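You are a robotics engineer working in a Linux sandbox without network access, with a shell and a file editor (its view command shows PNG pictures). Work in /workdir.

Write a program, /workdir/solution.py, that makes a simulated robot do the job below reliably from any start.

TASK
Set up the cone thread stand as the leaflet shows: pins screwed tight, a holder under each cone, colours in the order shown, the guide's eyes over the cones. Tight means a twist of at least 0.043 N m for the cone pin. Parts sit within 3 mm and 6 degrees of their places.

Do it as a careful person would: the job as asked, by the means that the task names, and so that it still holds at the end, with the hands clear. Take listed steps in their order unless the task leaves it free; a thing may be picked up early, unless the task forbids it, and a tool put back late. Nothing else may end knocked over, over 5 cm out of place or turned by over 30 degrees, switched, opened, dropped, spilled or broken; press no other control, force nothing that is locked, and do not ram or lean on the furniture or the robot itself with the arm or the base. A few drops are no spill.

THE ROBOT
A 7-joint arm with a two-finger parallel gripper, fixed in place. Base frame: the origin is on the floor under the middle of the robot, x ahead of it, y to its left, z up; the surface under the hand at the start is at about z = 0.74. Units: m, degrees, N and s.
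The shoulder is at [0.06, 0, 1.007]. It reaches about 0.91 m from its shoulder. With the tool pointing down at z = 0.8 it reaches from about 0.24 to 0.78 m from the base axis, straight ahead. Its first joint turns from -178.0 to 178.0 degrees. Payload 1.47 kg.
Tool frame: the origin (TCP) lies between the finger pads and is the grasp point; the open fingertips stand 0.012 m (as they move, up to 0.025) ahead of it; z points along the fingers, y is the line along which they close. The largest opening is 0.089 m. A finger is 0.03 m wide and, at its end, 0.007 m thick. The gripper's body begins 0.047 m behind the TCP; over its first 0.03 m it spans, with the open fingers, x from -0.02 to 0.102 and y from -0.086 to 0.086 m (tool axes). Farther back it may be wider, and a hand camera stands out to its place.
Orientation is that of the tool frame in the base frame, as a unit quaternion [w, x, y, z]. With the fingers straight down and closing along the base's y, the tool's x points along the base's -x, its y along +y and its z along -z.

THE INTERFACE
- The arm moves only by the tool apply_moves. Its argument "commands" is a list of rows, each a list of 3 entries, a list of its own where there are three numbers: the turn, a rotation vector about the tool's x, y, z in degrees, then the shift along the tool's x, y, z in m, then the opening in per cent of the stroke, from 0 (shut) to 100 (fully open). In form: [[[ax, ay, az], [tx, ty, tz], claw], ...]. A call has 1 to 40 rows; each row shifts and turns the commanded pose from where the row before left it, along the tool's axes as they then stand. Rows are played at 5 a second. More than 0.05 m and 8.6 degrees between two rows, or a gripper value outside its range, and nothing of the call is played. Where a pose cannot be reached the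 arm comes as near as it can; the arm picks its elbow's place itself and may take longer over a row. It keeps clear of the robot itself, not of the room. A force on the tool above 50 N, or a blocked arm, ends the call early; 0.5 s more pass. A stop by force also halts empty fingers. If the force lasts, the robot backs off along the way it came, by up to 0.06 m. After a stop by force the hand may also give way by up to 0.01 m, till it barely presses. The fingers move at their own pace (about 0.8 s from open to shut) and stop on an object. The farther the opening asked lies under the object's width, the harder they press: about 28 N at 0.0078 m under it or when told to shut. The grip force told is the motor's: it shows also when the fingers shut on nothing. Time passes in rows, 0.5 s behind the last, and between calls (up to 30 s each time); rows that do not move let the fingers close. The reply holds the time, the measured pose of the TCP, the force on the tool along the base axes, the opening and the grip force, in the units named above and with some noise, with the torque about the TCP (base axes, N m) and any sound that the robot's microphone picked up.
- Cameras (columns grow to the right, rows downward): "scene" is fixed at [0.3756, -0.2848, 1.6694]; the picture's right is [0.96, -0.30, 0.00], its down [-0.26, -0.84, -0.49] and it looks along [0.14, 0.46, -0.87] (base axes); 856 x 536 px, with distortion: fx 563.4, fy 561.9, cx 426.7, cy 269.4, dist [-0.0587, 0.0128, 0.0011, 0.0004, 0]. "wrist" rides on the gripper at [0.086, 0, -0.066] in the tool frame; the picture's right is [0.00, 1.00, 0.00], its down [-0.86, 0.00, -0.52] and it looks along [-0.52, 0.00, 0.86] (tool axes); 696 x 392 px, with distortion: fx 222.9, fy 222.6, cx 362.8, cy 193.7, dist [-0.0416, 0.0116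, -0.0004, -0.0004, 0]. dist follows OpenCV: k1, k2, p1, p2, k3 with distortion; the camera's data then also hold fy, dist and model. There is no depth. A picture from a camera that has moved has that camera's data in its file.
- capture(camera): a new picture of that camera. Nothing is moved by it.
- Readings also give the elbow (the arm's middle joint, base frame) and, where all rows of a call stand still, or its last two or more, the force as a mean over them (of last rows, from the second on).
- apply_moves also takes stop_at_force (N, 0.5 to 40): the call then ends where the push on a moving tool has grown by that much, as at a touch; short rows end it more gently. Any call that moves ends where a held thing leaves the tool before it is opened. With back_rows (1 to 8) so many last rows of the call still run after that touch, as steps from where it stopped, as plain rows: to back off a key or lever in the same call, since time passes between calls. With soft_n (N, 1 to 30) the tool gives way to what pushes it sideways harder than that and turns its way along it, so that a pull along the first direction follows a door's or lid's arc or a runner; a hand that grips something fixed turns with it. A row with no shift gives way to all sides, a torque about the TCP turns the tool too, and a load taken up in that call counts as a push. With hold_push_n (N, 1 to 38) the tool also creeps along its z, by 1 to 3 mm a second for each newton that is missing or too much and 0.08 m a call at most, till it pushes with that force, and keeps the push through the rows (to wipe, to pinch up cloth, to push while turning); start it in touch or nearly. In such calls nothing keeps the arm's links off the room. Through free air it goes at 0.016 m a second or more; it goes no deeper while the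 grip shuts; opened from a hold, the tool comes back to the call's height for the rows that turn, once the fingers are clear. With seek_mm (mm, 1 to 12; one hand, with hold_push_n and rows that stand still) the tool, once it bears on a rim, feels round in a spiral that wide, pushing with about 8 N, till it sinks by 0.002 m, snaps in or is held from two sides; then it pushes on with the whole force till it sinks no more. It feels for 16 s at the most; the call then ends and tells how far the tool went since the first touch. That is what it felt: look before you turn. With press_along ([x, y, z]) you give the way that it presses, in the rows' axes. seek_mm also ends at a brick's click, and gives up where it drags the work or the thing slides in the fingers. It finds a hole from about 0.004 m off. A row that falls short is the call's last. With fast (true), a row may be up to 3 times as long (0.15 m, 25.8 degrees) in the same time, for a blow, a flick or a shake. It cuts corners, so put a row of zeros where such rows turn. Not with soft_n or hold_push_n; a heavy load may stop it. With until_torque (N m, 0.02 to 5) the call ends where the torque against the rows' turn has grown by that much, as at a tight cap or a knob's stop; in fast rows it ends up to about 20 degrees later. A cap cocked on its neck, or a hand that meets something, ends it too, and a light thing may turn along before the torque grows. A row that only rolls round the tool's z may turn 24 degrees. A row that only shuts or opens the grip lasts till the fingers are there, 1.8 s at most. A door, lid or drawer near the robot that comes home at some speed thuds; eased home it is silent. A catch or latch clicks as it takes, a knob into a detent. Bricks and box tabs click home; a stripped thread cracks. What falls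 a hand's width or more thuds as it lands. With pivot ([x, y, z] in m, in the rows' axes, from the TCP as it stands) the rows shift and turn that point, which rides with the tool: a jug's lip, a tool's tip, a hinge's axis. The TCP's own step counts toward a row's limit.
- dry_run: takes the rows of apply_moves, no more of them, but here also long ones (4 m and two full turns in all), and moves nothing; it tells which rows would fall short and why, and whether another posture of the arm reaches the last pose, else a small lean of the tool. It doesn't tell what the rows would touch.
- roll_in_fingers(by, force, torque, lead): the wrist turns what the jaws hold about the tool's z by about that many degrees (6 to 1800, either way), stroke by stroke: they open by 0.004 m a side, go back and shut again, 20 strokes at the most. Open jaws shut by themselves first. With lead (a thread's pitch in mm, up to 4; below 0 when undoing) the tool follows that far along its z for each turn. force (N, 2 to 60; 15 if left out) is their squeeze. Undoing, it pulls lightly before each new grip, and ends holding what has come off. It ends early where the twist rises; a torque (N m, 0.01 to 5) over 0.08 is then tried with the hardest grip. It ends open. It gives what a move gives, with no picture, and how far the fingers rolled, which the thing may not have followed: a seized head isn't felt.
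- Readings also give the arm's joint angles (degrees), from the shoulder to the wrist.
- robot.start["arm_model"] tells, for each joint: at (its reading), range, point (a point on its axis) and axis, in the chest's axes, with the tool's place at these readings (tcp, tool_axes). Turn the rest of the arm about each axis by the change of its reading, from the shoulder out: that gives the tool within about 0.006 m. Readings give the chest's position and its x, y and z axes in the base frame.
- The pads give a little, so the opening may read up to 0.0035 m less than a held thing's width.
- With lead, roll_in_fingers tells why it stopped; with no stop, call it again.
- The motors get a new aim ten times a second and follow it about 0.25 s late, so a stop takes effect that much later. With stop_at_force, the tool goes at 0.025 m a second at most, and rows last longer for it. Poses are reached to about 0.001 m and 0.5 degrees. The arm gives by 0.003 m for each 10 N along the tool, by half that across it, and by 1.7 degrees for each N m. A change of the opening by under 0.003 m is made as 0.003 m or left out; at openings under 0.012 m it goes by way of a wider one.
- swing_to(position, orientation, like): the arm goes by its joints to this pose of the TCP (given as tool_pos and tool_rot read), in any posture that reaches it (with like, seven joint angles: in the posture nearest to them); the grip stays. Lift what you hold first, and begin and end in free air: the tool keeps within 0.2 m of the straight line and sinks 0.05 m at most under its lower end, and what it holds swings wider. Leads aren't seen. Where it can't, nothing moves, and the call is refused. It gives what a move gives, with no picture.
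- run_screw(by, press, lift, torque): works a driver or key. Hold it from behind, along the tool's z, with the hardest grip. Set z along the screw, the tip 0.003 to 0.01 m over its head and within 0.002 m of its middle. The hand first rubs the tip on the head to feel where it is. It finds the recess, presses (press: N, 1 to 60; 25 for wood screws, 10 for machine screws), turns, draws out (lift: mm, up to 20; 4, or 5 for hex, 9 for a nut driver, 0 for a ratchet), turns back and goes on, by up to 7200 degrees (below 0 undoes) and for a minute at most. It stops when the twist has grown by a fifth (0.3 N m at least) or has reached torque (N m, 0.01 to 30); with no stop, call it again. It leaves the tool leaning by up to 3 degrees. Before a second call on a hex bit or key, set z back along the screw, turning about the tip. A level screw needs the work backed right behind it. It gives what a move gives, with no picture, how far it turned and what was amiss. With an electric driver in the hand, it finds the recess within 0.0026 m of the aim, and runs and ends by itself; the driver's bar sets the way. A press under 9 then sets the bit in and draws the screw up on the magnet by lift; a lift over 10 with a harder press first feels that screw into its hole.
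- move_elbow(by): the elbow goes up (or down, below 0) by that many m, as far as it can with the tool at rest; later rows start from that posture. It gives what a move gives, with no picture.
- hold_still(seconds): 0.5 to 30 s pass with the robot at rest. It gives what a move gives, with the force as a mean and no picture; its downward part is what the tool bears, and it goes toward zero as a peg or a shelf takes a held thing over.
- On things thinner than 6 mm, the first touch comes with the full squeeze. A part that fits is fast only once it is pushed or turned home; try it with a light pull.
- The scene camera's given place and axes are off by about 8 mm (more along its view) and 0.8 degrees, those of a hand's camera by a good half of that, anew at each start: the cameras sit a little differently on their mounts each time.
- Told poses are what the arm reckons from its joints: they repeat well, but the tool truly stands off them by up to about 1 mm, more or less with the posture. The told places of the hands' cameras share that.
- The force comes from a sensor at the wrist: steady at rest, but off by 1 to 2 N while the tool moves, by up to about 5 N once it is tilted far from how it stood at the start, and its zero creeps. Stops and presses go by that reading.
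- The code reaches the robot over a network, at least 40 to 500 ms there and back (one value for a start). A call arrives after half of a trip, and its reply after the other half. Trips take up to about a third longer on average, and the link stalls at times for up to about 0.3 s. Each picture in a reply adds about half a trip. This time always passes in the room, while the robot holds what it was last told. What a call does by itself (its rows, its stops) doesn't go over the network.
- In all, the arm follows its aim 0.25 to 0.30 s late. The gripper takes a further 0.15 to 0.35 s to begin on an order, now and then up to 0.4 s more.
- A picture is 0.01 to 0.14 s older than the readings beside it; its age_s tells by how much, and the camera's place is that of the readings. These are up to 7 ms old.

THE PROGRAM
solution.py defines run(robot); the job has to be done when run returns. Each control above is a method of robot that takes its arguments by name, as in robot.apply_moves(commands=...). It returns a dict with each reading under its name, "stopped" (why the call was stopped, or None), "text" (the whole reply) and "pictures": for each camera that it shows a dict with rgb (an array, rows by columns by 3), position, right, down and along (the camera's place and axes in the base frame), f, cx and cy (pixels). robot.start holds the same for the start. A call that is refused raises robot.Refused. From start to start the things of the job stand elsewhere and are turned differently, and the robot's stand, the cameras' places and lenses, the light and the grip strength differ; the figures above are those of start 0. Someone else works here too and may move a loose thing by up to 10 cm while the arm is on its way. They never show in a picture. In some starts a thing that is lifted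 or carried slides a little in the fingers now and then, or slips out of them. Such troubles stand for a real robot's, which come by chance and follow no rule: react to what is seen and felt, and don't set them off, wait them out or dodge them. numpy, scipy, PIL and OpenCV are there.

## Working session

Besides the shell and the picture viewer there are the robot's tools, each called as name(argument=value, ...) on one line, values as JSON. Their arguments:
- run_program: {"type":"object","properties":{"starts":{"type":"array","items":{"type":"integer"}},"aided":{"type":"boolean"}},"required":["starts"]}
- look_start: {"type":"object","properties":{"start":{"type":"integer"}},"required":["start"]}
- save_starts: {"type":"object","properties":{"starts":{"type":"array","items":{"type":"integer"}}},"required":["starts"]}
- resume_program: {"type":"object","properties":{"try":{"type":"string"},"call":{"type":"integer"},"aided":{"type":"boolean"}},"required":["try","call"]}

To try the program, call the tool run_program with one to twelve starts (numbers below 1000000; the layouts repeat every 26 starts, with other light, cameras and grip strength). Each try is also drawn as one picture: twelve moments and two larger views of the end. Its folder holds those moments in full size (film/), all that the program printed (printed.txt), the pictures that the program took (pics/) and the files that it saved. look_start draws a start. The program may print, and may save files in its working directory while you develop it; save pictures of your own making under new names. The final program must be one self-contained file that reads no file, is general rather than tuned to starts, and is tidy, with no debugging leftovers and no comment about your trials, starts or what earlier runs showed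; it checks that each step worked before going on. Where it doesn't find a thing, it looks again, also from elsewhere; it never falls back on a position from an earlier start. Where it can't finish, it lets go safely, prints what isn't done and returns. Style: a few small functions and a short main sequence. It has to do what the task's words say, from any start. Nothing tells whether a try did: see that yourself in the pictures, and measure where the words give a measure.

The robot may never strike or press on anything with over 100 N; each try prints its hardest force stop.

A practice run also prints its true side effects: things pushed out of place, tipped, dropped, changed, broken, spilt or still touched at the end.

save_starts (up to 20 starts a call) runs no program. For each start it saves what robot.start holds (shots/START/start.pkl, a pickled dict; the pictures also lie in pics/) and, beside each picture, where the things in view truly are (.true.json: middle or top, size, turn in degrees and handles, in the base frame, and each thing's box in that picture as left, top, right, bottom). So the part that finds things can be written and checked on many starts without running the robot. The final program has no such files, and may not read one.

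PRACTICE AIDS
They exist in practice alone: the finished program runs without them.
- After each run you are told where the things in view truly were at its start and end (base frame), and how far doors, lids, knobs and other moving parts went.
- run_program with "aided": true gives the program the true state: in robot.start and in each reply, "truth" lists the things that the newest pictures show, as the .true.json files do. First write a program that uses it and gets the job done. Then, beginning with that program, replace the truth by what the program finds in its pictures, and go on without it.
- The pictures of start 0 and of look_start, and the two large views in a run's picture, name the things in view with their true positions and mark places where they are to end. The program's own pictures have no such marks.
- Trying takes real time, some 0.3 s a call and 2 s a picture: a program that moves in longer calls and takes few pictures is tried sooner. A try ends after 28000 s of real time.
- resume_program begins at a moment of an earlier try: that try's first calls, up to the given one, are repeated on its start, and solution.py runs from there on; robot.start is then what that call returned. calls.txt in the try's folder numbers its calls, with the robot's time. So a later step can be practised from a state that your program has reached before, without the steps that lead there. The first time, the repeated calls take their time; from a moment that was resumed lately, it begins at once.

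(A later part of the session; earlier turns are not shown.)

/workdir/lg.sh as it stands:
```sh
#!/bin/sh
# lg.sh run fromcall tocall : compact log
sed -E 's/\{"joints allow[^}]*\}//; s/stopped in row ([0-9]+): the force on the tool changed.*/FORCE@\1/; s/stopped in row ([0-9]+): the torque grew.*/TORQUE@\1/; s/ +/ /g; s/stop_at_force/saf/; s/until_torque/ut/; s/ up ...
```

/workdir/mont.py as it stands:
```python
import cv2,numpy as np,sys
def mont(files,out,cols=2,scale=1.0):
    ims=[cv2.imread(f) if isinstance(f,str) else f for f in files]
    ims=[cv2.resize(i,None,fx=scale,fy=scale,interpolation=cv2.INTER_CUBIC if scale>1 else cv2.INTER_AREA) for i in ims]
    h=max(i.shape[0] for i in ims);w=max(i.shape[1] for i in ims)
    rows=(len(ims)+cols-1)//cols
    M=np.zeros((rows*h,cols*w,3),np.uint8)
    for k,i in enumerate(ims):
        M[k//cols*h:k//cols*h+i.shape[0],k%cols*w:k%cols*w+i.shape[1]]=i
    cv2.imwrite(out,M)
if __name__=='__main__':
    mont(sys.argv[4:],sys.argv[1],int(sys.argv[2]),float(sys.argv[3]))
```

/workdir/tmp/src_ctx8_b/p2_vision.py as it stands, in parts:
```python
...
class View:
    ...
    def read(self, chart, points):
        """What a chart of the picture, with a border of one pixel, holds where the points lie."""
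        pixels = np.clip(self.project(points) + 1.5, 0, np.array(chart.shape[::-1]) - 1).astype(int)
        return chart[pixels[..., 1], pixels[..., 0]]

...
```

```bash
cd /workdir && export OMP_NUM_THREADS=1 && python3 - <<'E'
exec(open('/workdir/dev/lib.py').read())
d='/workdir/runs/039_start3011'
F=sorted((f for f in glob.glob(d+'/pics/*_wrist.png') if not os.path.basename(f).startswith('000')),key=lambda f:int(os.path.basename(f).split('_')[0]))
C=[int(l.split()[0]) for l in open(d+'/calls.txt') if 'capture' in l]
print(len(F),len(C))
M=dict(zip(C,F));print({c:os.path.basename(M[c]) for c in C if 438<c<480})
ims=[cv2.imread(M[c]) for c in (447,450,457,460)]
cv2.imwrite('tmp/m.png',np.vstack([np.hstack(ims[:2]),np.hstack(ims[2:])]))
print(open(M[450][:-3]+'json').read())
E
./lg.sh 040_start3011 425 475 200
```

```text
171 171
{440: '491_wrist.png', 447: '498_wrist.png', 450: '501_wrist.png', 457: '509_wrist.png', 460: '512_wrist.png', 463: '515_wrist.png', 466: '518_wrist.png', 469: '521_wrist.png', 472: '524_wrist.png', 475: '527_wrist.png', 478: '530_wrist.png'}
{"position": [0.6512, 0.3561, 1.1088], "right": [0.0969, -0.9953, 0.0005], "down": [-0.9946, -0.0969, -0.037], "along": [0.0369, 0.0031, -0.9993], "f": 222.9, "cx": 362.8, "cy": 193.7, "fy": 222.6, "dist": [-0.0416, 0.0116, -0.0004, -0.0004, 0], "model": "radial", "age_s": 0.026}
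 891.5 #425 confirm orangecone[469.1 12.1 740. ] y0.0 2
 891.5 #425 recognise orangecone[469.1 12.1 740. ] y0.0 2
 891.5 #425 -> orangecone[468.7 11.7 740. ] y0.0 cpu0.1
 891.5 #425 -> orangecone[468.7 11.7 740. ] y0.0 0.9
 891.5 #426 . 1 [466.7 9.4 824.4] h44.8 t14.9 F [0.2 0.4 0.3] M-0.010 w46.1 g28 J-15,-2,14,149,27,25,-69 e3 
 893.9 #427 . 5 [467.1 9.3 855. ] h44.8 t14.9 F [ 0.2 0.7 -0.9] M-0.010 w46.1 g28 J-15,-7,14,148,25,31,-67 e9 
 895.5 #427 set_down place[709.8 300.1 762. ]
 895.5 #427 aim place[709.8 300.1 762. ]
 895.5 #429 . 24 [706.8 299.7 931.1] h20.1 t14.6 F [ 0.1 0.6 -0.6] M-0.010 w46.1 g28 J20,40,9,70,-9,56,9 e14 
 901.6 #430 check_load
 901.6 #430 -> load moved [-0.3 0.5 0. ] lean 0.4 y-0.6 [0.49, 0.23, 0.61, 0.29, 0.3, 0.28, 0.25, 0.26, 0.35, 0.29] [] est mid [709.2 301.1 896.4]
 901.6 #430 confirm base[628.4 311.7 740. ] y5.2
 901.6 #430 recognise base[628.4 311.7 740. ] y5.2 5
 901.6 #430 -> base[628. 311.7 740. ] y5.1 cpu0.1
 901.6 #430 -> base[628. 311.7 740. ] y5.1 0.91
 901.6 #430 -> [709.4 300. 762. ] h-159.9 t180.0 cpu1.6
 901.6 #430 seat [706.8 298.4 846.4] h20.1 t14.9 place[709.4 300. 762. ]
 901.6 #430 lower [706.8 298.4 846.4] h20.1 t14.9 0.086
 901.6 #431 . 4 [707.2 298.2 931.9] h20.1 t15.3 F [ 0.2 0.6 -0.5] M-0.020 w46.1 g27 J19,40,9,71,-9,54,9 e15 
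 903.9 #432 . 3 {'saf': 4} [706.4 298.5 929.4] h20.0 t14.9 F [ 0.1 0.5 -0.8] M-0.010 w46.1 g28 J19,40,9,71,-8,54,9 e15 
 905.1 #433 . 33 {'saf': 4} [707.6 299. 846.7] h20.4 t14.7 F [0. 0.4 0.2] M-0.020 w46.1 g28 J18,46,10,76,-12,45,11 e21 FORCE@31
 911.8 #433 -> 0.3
 911.8 #433 let_go
 911.8 #434 . 1 [707.6 299. 846.7] h20.4 t14.7 F [0.2 0.7 0.4] M-0.020 w73.3 g0 J18,46,10,76,-12,45,11 e21 
 913.1 #435 . 4 [708.1 298.9 901.6] h20.4 t14.7 F [0.2 0.6 0.2] M-0.010 w73.3 g0 J18,42,11,72,-10,52,10 e19 
 914.5 #435 sits orangecone[709.4 300. 762. ] y20.1 LOST
 914.5 #436 -> True 0.92 orangecone[710.8 301. 763.1] y20.1 LOST
 914.5 #436 fit mast (0, 41)
 914.5 #436 next_leg mast[649.5 475.4 744. ] y0.0 place[624.3 352.6 758. ]
 914.5 #436 -> ['grip(turn0 t30 L145 o40 s0 c3.1)', 'place[624.3 352.6 758. ]'] cpu0.1
 914.5 #436 take mast[649.5 475.4 744. ] y0.0 grip(turn0 t30 L145 o40 s0 c3.1)
 914.5 #436 reach_round mast[649.5 475.4 744. ] y0.0 grip(turn0 t30 L145 o40 s0 c3.1)
 914.5 #438 . 11 [640.9 475.1 973. ] h0.1 t30.0 F [0.1 0.7 0.1] M-0.050 w40.0 g0 J45,43,-1,63,-24,54,55 e2 
 917.7 #439 review .
 917.7 #439 -> [] cpu0.9
 917.7 #439 confirm rack[579.5 475.4 740. ] y0.0
 917.7 #439 recognise rack[579.5 475.4 740. ] y0.0 5
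 917.7 #439 -> rack[581.4 476.3 740. ] y0.1 cpu0.0
 917.7 #439 -> rack[581.4 476.3 740. ] y0.1 0.89
 917.7 #440 . 3 [643.9 476.2 969.3] h0.1 t30.0 F [-0.1 0.9 0.2] M-0.060 w40.0 g0 J45,44,-1,62,-24,54,55 e2 
 919.9 #441 . 4 {'saf': 8} [643.4 476.9 918. ] h0.1 t30.0 F [0.2 0.8 0.3] M-0.050 w40.0 g0 J45,46,-2,67,-26,48,58 e4 
 922.9 #442 . 1 [643.4 476.8 918.1] h0.1 t30.0 F [0.2 0.5 0.5] M-0.050 w12.1 g28 J45,46,-2,67,-26,48,58 e4 
 924.2 #443 . 5 [643.4 476.8 947.8] h0.1 t30.0 F [-0.2 0.7 -0.6] M-0.050 w12.1 g28 J45,45,-2,64,-25,51,56 e3 
 925.8 #443 set_down place[624.3 352.6 758. ]
 925.8 #443 aim place[624.3 352.6 758. ]
 925.8 #445 . 10 [616.7 351.8 980.4] h4.9 t30.0 F [ 0. 0.7 -0.7] M-0.060 w12.1 g28 J37,19,-2,100,-24,37,47 e2 
 928.7 #446 check_load
 928.7 #446 -> load moved [0. 0. 0.] lean 0.1 y0.0 [0.19, 0.31, 0.33, 0.15, 0.38, 0.33, 0.23, 0.32, 0.44, 0.2] [] est mid [624.7 352.3 896.3]
 928.7 #446 confirm base[628. 311.7 740. ] y5.1
 928.7 #446 recognise base[628. 311.7 740. ] y5.1 5
 928.7 #446 -> base[627.4 311.9 740. ] y5.2 cpu0.1
 928.7 #446 -> base[627.4 311.9 740. ] y5.2 0.68
 928.7 #446 -> [623.7 352.8 758. ] h-174.8 t180.0 cpu0.8
 928.7 #446 seat [615.7 352. 932.1] h5.2 t30.0 place[623.7 352.8 758. ]
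 928.7 #446 lower [615.7 352. 932.1] h5.2 t30.0 0.048
 928.7 #447 . 4 [615.4 352.2 980.1] h5.4 t30.0 F [-0.3 0.6 -0.3] M-0.050 w12.1 g28 J37,19,-2,100,-24,37,46 e2 
 930.7 #448 . 3 {'saf': 4} [615.8 352.3 976.8] h5.0 t30.0 F [ 0. 0.9 -0.2] M-0.060 w12.1 g28 J37,20,-2,100,-24,37,47 e3 
 931.9 #449 . 20 {'saf': 4} [615.8 352. 962. ] h5.0 t30.0 F [0.2 0.9 0.5] M-0.060 w12.1 g28 J37,20,-2,101,-25,35,48 e3 FORCE@8
 934.1 #449 -> 29.9
 934.1 #449 lower [614.8 350.5 932.1] h5.2 t30.0 0.037
 934.1 #450 . 4 [614. 350.4 969.6] h5.4 t29.9 F [ 0.1 0.8 -0.6] M-0.070 w12.1 g28 J37,19,-2,101,-24,35,47 e3 
 935.4 #451 . 3 {'saf': 4} [615.2 350.1 965.4] h5.4 t29.9 F [ 0.2 0.8 -0.6] M-0.060 w12.1 g28 J37,20,-2,102,-24,34,47 e3 
 936.6 #452 . 16 {'saf': 4} [615.3 350.2 962.1] h5.4 t29.9 F [0.2 1. 0.4] M-0.070 w12.1 g28 J37,20,-2,102,-25,34,48 e3 FORCE@4
 938.0 #452 -> 30.0
 938.0 #452 lower [613.9 352. 932.1] h5.2 t30.0 0.037
 938.0 #453 . 4 [614. 352.6 968.9] h4.9 t30.1 F [ 0.3 0.6 -0.7] M-0.050 w12.1 g28 J38,20,-2,101,-25,36,48 e3 
 939.4 #454 . 3 {'saf': 4} [613.9 351.5 966.6] h4.8 t30.1 F [ 0.5 0.7 -0.6] M-0.060 w12.1 g28 J37,20,-2,101,-25,35,48 e3 
 940.5 #455 . 17 {'saf': 4} [614.2 351.8 962.1] h5.4 t29.9 F [-0.1 0.8 0.6] M-0.050 w12.1 g28 J37,20,-2,102,-25,34,48 e3 FORCE@4
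 941.9 #455 -> 30.0
 941.9 #455 lower [616.6 350.5 932.1] h5.2 t30.0 0.037
 941.9 #456 . 4 [616.4 350.7 969.2] h4.8 t29.8 F [ 0.1 0.6 -0.3] M-0.040 w12.1 g28 J37,20,-2,101,-24,36,47 e3 
 943.3 #457 . 3 {'saf': 4} [616. 350.6 966.1] h5.3 t30.2 F [ 0.2 0.7 -0.5] M-0.040 w12.1 g28 J37,20,-2,101,-25,35,48 e4 
 944.5 #458 . 17 {'saf': 4} [617.2 350.5 932. ] h5.3 t30.2 F [0.2 1.5 0.8] M-0.060 w12.1 g27 J38,23,-3,103,-27,30,50 e6 FORCE@15
 948.0 #458 -> -0.1
 948.0 #458 let_go
 948.0 #459 . 1 [616.8 349.7 932.3] h5.3 t30.2 F [0.1 0.7 0.2] M-0.050 w40.0 g0 J37,22,-3,103,-27,30,50 e5 
 949.4 #460 . 4 [616.5 350.3 987.7] h5.3 t30.2 F [0. 0.8 0.1] M-0.070 w40.0 g0 J37,19,-1,99,-24,38,46 e2 
 950.8 #460 sits mast[623.7 352.8 758. ] y5.2 LOST
 950.8 #461 -> True 0.56 mast[623.2 352.8 756.5] y4.8 LOST
 950.8 #461 fit guide (0, 41)
 950.8 #461 next_leg guide[662. 581.9 740. ] y177.5 place[623.7 352.8 918. ]
 950.8 #461 -> ['grip(turn180 t45 L7 o54 s10 c10.5)', 'place[653.9 119.1 740. ] table y-90'] cpu4.3
 950.8 #461 take guide[662. 581.9 740. ] y177.5 grip(turn180 t45 L7 o54 s10 c10.5)
 950.8 #461 reach_round guide[662. 581.9 740. ] y177.5 grip(turn180 t45 L7 o54 s10 c10.5)
 950.8 #463 . 15 [651.3 580. 829.6] h7.6 t44.9 F [0. 0.8 0.5] M-0.070 w54.0 g0 J54,69,-10,47,-36,36,70 e13 
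 959.0 #464 review .
 959.0 #464 -> [] cpu0.7
 959.0 #464 confirm guide[660.8 581. 740. ] y179.2
 959.0 #464 recognise guide[660.8 581. 740. ] y179.2 5
 959.0 #464 -> guide[660.8 581. 740. ] y179.2 cpu0.1
 959.0 #464 -> guide[660.8 581. 740. ] y179.2 0.7
 959.0 #465 . 3 [650.2 579.4 825.8] h9.1 t45.0 F [0.1 1. 0.2] M-0.100 w54.0 g0 J54,68,-10,50,-37,34,70 e15 
 961.1 #466 . 4 {'saf': 8} [649.9 579.3 775.4] h9.0 t45.3 F [0. 0.6 0.2] M-0.070 w54.0 g0 J54,74,-12,46,-38,31,73 e16 
 964.1 #467 confirm guide[660.8 581. 740. ] y179.2 2
 964.1 #467 recognise guide[660.8 581. 740. ] y179.2 2
 964.1 #467 -> guide[660.6 580.9 740. ] y179.3 cpu0.1
 964.1 #467 -> guide[660.6 580.9 740. ] y179.3 0.55
 964.1 #468 . 1 [649.8 579.5 775.8] h9.0 t45.3 F [0.3 1.2 1.2] M-0.100 w25.9 g28 J54,74,-12,46,-38,31,73 e16 
 966.3 #469 . 5 [650.5 579.3 804.8] h9.1 t45.2 F [0.1 0.8 0.1] M-0.070 w25.9 g28 J54,70,-12,49,-37,32,71 e15 
 967.8 #469 set_down place[653.9 119.1 740. ] table y-90
 967.8 #469 aim place[653.9 119.1 740. ] table y-90
 967.8 #471 . 40 [654.3 107.9 806.5] h90.0 t45.5 F [0.2 0.7 0.1] M0.020 w25.9 g28 J-36,49,41,95,20,50,-109 e104 
 978.8 #472 . 2 [654.1 107.8 806.4] h89.9 t45.3 F [ 0.1 0.6 -0.1] M0.010 w25.9 g28 J-36,49,41,95,20,50,-109 e104 
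 979.8 #473 . move_ 0 {'by': 0.1} [655.4 107.9 807.1] h90.1 t45.1 F [ 0.4 0.4 -0.2] M0.040 w25.9 g28 J-6,42,3,92,50,62,-125 e6 {'out of reach, approached as far as the arm can': 'row 1'}
 981.2 #474 check_load
 981.2 #474 -> load moved [ 0.3 -0.2 0. ] lean 0.3 y0.3 [0.66, 0.64, 0.68, 0.48, 0.45, 0.62, 0.45, 0.34, 0.52, 0.45] [] est mid [655.6 118.5 784.3]
 981.2 #474 -> [653.9 119.1 740. ] h90.0 t180.0 cpu3.4
 981.2 #474 lower [653.7 108.4 775.8] h90.0 t45.3 0.030
 981.2 #475 . 4 [652.9 109. 805. ] h90.0 t45.5 F [ 0.5 0.6 -0.5] M0.050 w25.9 g28 J-7,41,4,93,51,62,-126 e7 
```

View /workdir/tmp/m.png

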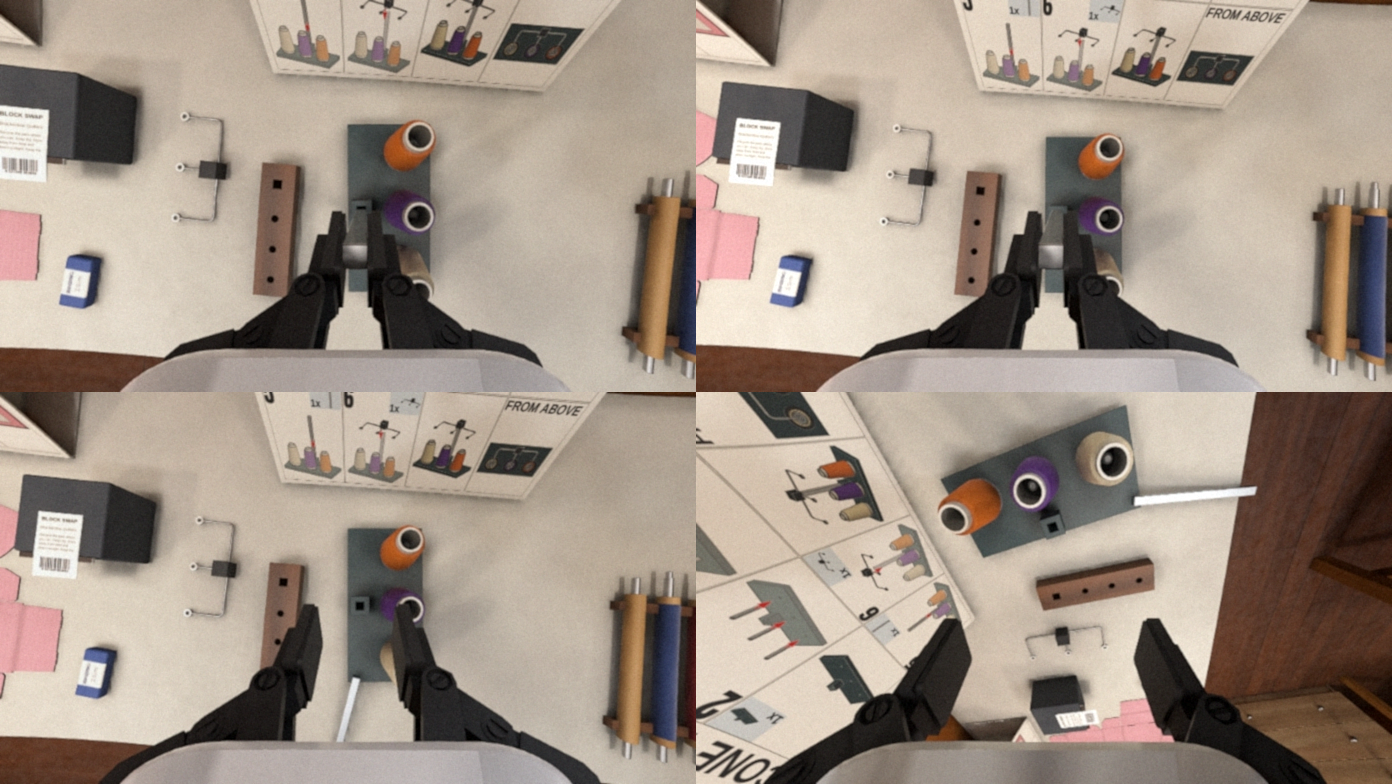

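```bash
cd /workdir && cat > solution.py <<'E'
def run(robot):
    print(robot.start['tool_pos'],robot.start['tool_rot'],robot.start['grip_width']) if 'tool_pos' in robot.start else print(list(robot.start))
    r=robot.capture(camera='wrist')
    print([t for t in r['truth'] if 'mast' in t['name'] or 'base' in t['name']])
    r=robot.hold_still(seconds=0.5);print(r['tool_pos'],r['tool_rot'],r['grip_width'])
E
```

```text
(no output)
```

resume_program(try="039_start3011", call=446, aided=true)

```text
start 3011: the program ran to its end; ended at 923 s after 2 calls; force stops 0; side effects: cone mast is still touched; picture: runs/041_start3011/film.png
truly, at the start (base frame, m): cone stand base middle [0.628, 0.31, 0.764], turned 5.0 degrees; cone holder middle [0.433, 0.271, 0.757], turned 7.0 degrees; thread cone middle [0.683, 0.048, 0.79], turned -98.0 degrees; cone holder middle [0.558, -0.018, 0.757], turned 167.0 degrees; thread cone middle [0.489, 0.177, 0.79], turned -20.0 degrees; cone holder middle [0.688, 0.182, 0.757], turned -166.0 degrees; thread cone middle [0.47, 0.013, 0.79], turned 106.0 degrees; square mast middle [0.65, 0.475, 0.834], turned -90.0 degrees; thread guide middle [0.663, 0.607, 0.753], turned 179.0 degrees; cone pin middle [0.51, 0.475, 0.784], turned -90.0 degrees; cone pin middle [0.555, 0.475, 0.784], turned -90.0 degrees; cone pin middle [0.6, 0.475, 0.784], turned -90.0 degrees
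truly, at the end (base frame, m): cone stand base middle [0.628, 0.31, 0.764], turned 5.0 degrees; cone holder middle [0.71, 0.298, 0.775], turned 57.0 degrees; thread cone middle [0.552, 0.286, 0.812], turned -64.0 degrees; cone holder middle [0.63, 0.292, 0.775], turned -149.0 degrees; thread cone middle [0.63, 0.293, 0.812], turned -15.0 degrees; cone holder middle [0.551, 0.285, 0.775], turned -160.0 degrees; thread cone middle [0.711, 0.299, 0.812], turned 81.0 degrees; square mast middle [0.622, 0.352, 0.896], turned -85.0 degrees; thread guide middle [0.663, 0.607, 0.753], turned 179.0 degrees; cone pin middle [0.63, 0.292, 0.79], turned -101.0 degrees; cone pin middle [0.71, 0.299, 0.79], turned -118.0 degrees; cone stand leaflet middle [0.921, 0.296, 0.873], turned -89.0 degrees
truly, parts that move: pink mailer right inner wall turns from 90 (shut) to 0 (open) degrees: 0 at the start, 0 to 0 on the way, 0 at the end
[0.6165, 0.3518, 0.9813] [-0.011, 0.965, 0.042, 0.26] 0.0121
[{'name': 'cone stand base', 'centre': [0.628, 0.31, 0.764], 'size': [0.25, 0.122, 0.048], 'yaw': 5.0, 'tilt': 0, 'foot_top_z': [0.74, 0.788]}, {'name': 'square mast', 'centre': [0.622, 0.352, 0.896], 'size': [0.012, 0.012, 0.18], 'yaw': -85.0, 'tilt': 0, 'foot_top_z': [0.806, 0.986]}]
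[0.6165, 0.3518, 0.9812] [-0.011, 0.965, 0.042, 0.26] 0.0121
```

resume_program(try="039_start3011", call=453, aided=true)

```text
start 3011: the program ran to its end; ended at 932 s after 2 calls; force stops 0; side effects: cone mast is still touched; picture: runs/042_start3011/film.png
truly, at the start (base frame, m): cone stand base middle [0.628, 0.31, 0.764], turned 5.0 degrees; cone holder middle [0.433, 0.271, 0.757], turned 7.0 degrees; thread cone middle [0.683, 0.048, 0.79], turned -98.0 degrees; cone holder middle [0.558, -0.018, 0.757], turned 167.0 degrees; thread cone middle [0.489, 0.177, 0.79], turned -20.0 degrees; cone holder middle [0.688, 0.182, 0.757], turned -166.0 degrees; thread cone middle [0.47, 0.013, 0.79], turned 106.0 degrees; square mast middle [0.65, 0.475, 0.834], turned -90.0 degrees; thread guide middle [0.663, 0.607, 0.753], turned 179.0 degrees; cone pin middle [0.51, 0.475, 0.784], turned -90.0 degrees; cone pin middle [0.555, 0.475, 0.784], turned -90.0 degrees; cone pin middle [0.6, 0.475, 0.784], turned -90.0 degrees
truly, at the end (base frame, m): cone stand base middle [0.628, 0.31, 0.764], turned 5.0 degrees; cone holder middle [0.71, 0.298, 0.775], turned 57.0 degrees; thread cone middle [0.552, 0.286, 0.812], turned -64.0 degrees; cone holder middle [0.63, 0.292, 0.775], turned -149.0 degrees; thread cone middle [0.63, 0.293, 0.812], turned -15.0 degrees; cone holder middle [0.551, 0.285, 0.775], turned -160.0 degrees; thread cone middle [0.711, 0.299, 0.812], turned 81.0 degrees; square mast middle [0.624, 0.351, 0.878], turned -85.0 degrees; thread guide middle [0.663, 0.607, 0.753], turned 179.0 degrees; cone pin middle [0.63, 0.292, 0.79], turned -101.0 degrees; cone pin middle [0.71, 0.299, 0.79], turned -118.0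 degrees; cone stand leaflet middle [0.921, 0.296, 0.873], turned -89.0 degrees
[0.6142, 0.3504, 0.9624] [-0.013, 0.957, 0.046, 0.286] 0.0121
[{'name': 'cone stand base', 'centre': [0.628, 0.31, 0.764], 'size': [0.25, 0.122, 0.048], 'yaw': 5.0, 'tilt': 0, 'foot_top_z': [0.74, 0.788]}, {'name': 'square mast', 'centre': [0.624, 0.351, 0.878], 'size': [0.012, 0.012, 0.18], 'yaw': -85.0, 'tilt': 3, 'foot_top_z': [0.788, 0.968]}]
[0.6141, 0.3505, 0.9624] [-0.012, 0.957, 0.046, 0.286] 0.0121
```

resume_program(try="039_start3011", call=454, aided=true)

```text
start 3011: the program ran to its end; ended at 941 s after 2 calls; force stops 0; side effects: cone mast is still touched; picture: runs/043_start3011/film.png
truly, at the start (base frame, m): cone stand base middle [0.628, 0.31, 0.764], turned 5.0 degrees; cone holder middle [0.433, 0.271, 0.757], turned 7.0 degrees; thread cone middle [0.683, 0.048, 0.79], turned -98.0 degrees; cone holder middle [0.558, -0.018, 0.757], turned 167.0 degrees; thread cone middle [0.489, 0.177, 0.79], turned -20.0 degrees; cone holder middle [0.688, 0.182, 0.757], turned -166.0 degrees; thread cone middle [0.47, 0.013, 0.79], turned 106.0 degrees; square mast middle [0.65, 0.475, 0.834], turned -90.0 degrees; thread guide middle [0.663, 0.607, 0.753], turned 179.0 degrees; cone pin middle [0.51, 0.475, 0.784], turned -90.0 degrees; cone pin middle [0.555, 0.475, 0.784], turned -90.0 degrees; cone pin middle [0.6, 0.475, 0.784], turned -90.0 degrees
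truly, at the end (base frame, m): cone stand base middle [0.628, 0.31, 0.764], turned 5.0 degrees; cone holder middle [0.71, 0.298, 0.775], turned 57.0 degrees; thread cone middle [0.552, 0.286, 0.812], turned -64.0 degrees; cone holder middle [0.63, 0.292, 0.775], turned -149.0 degrees; thread cone middle [0.63, 0.293, 0.812], turned -15.0 degrees; cone holder middle [0.551, 0.285, 0.775], turned -160.0 degrees; thread cone middle [0.711, 0.299, 0.812], turned 81.0 degrees; square mast middle [0.624, 0.352, 0.878], turned -85.0 degrees; thread guide middle [0.663, 0.607, 0.753], turned 179.0 degrees; cone pin middle [0.63, 0.292, 0.79], turned -101.0 degrees; cone pin middle [0.71, 0.299, 0.79], turned -118.0 degrees; cone stand leaflet middle [0.921, 0.296, 0.873], turned -89.0 degrees
[0.6146, 0.3518, 0.9625] [-0.009, 0.958, 0.043, 0.285] 0.0121
[{'name': 'cone stand base', 'centre': [0.628, 0.31, 0.764], 'size': [0.25, 0.122, 0.048], 'yaw': 5.0, 'tilt': 0, 'foot_top_z': [0.74, 0.788]}, {'name': 'square mast', 'centre': [0.624, 0.352, 0.878], 'size': [0.012, 0.012, 0.18], 'yaw': -85.0, 'tilt': 3, 'foot_top_z': [0.788, 0.968]}]
[0.6146, 0.3518, 0.9625] [-0.009, 0.958, 0.043, 0.285] 0.0121
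```

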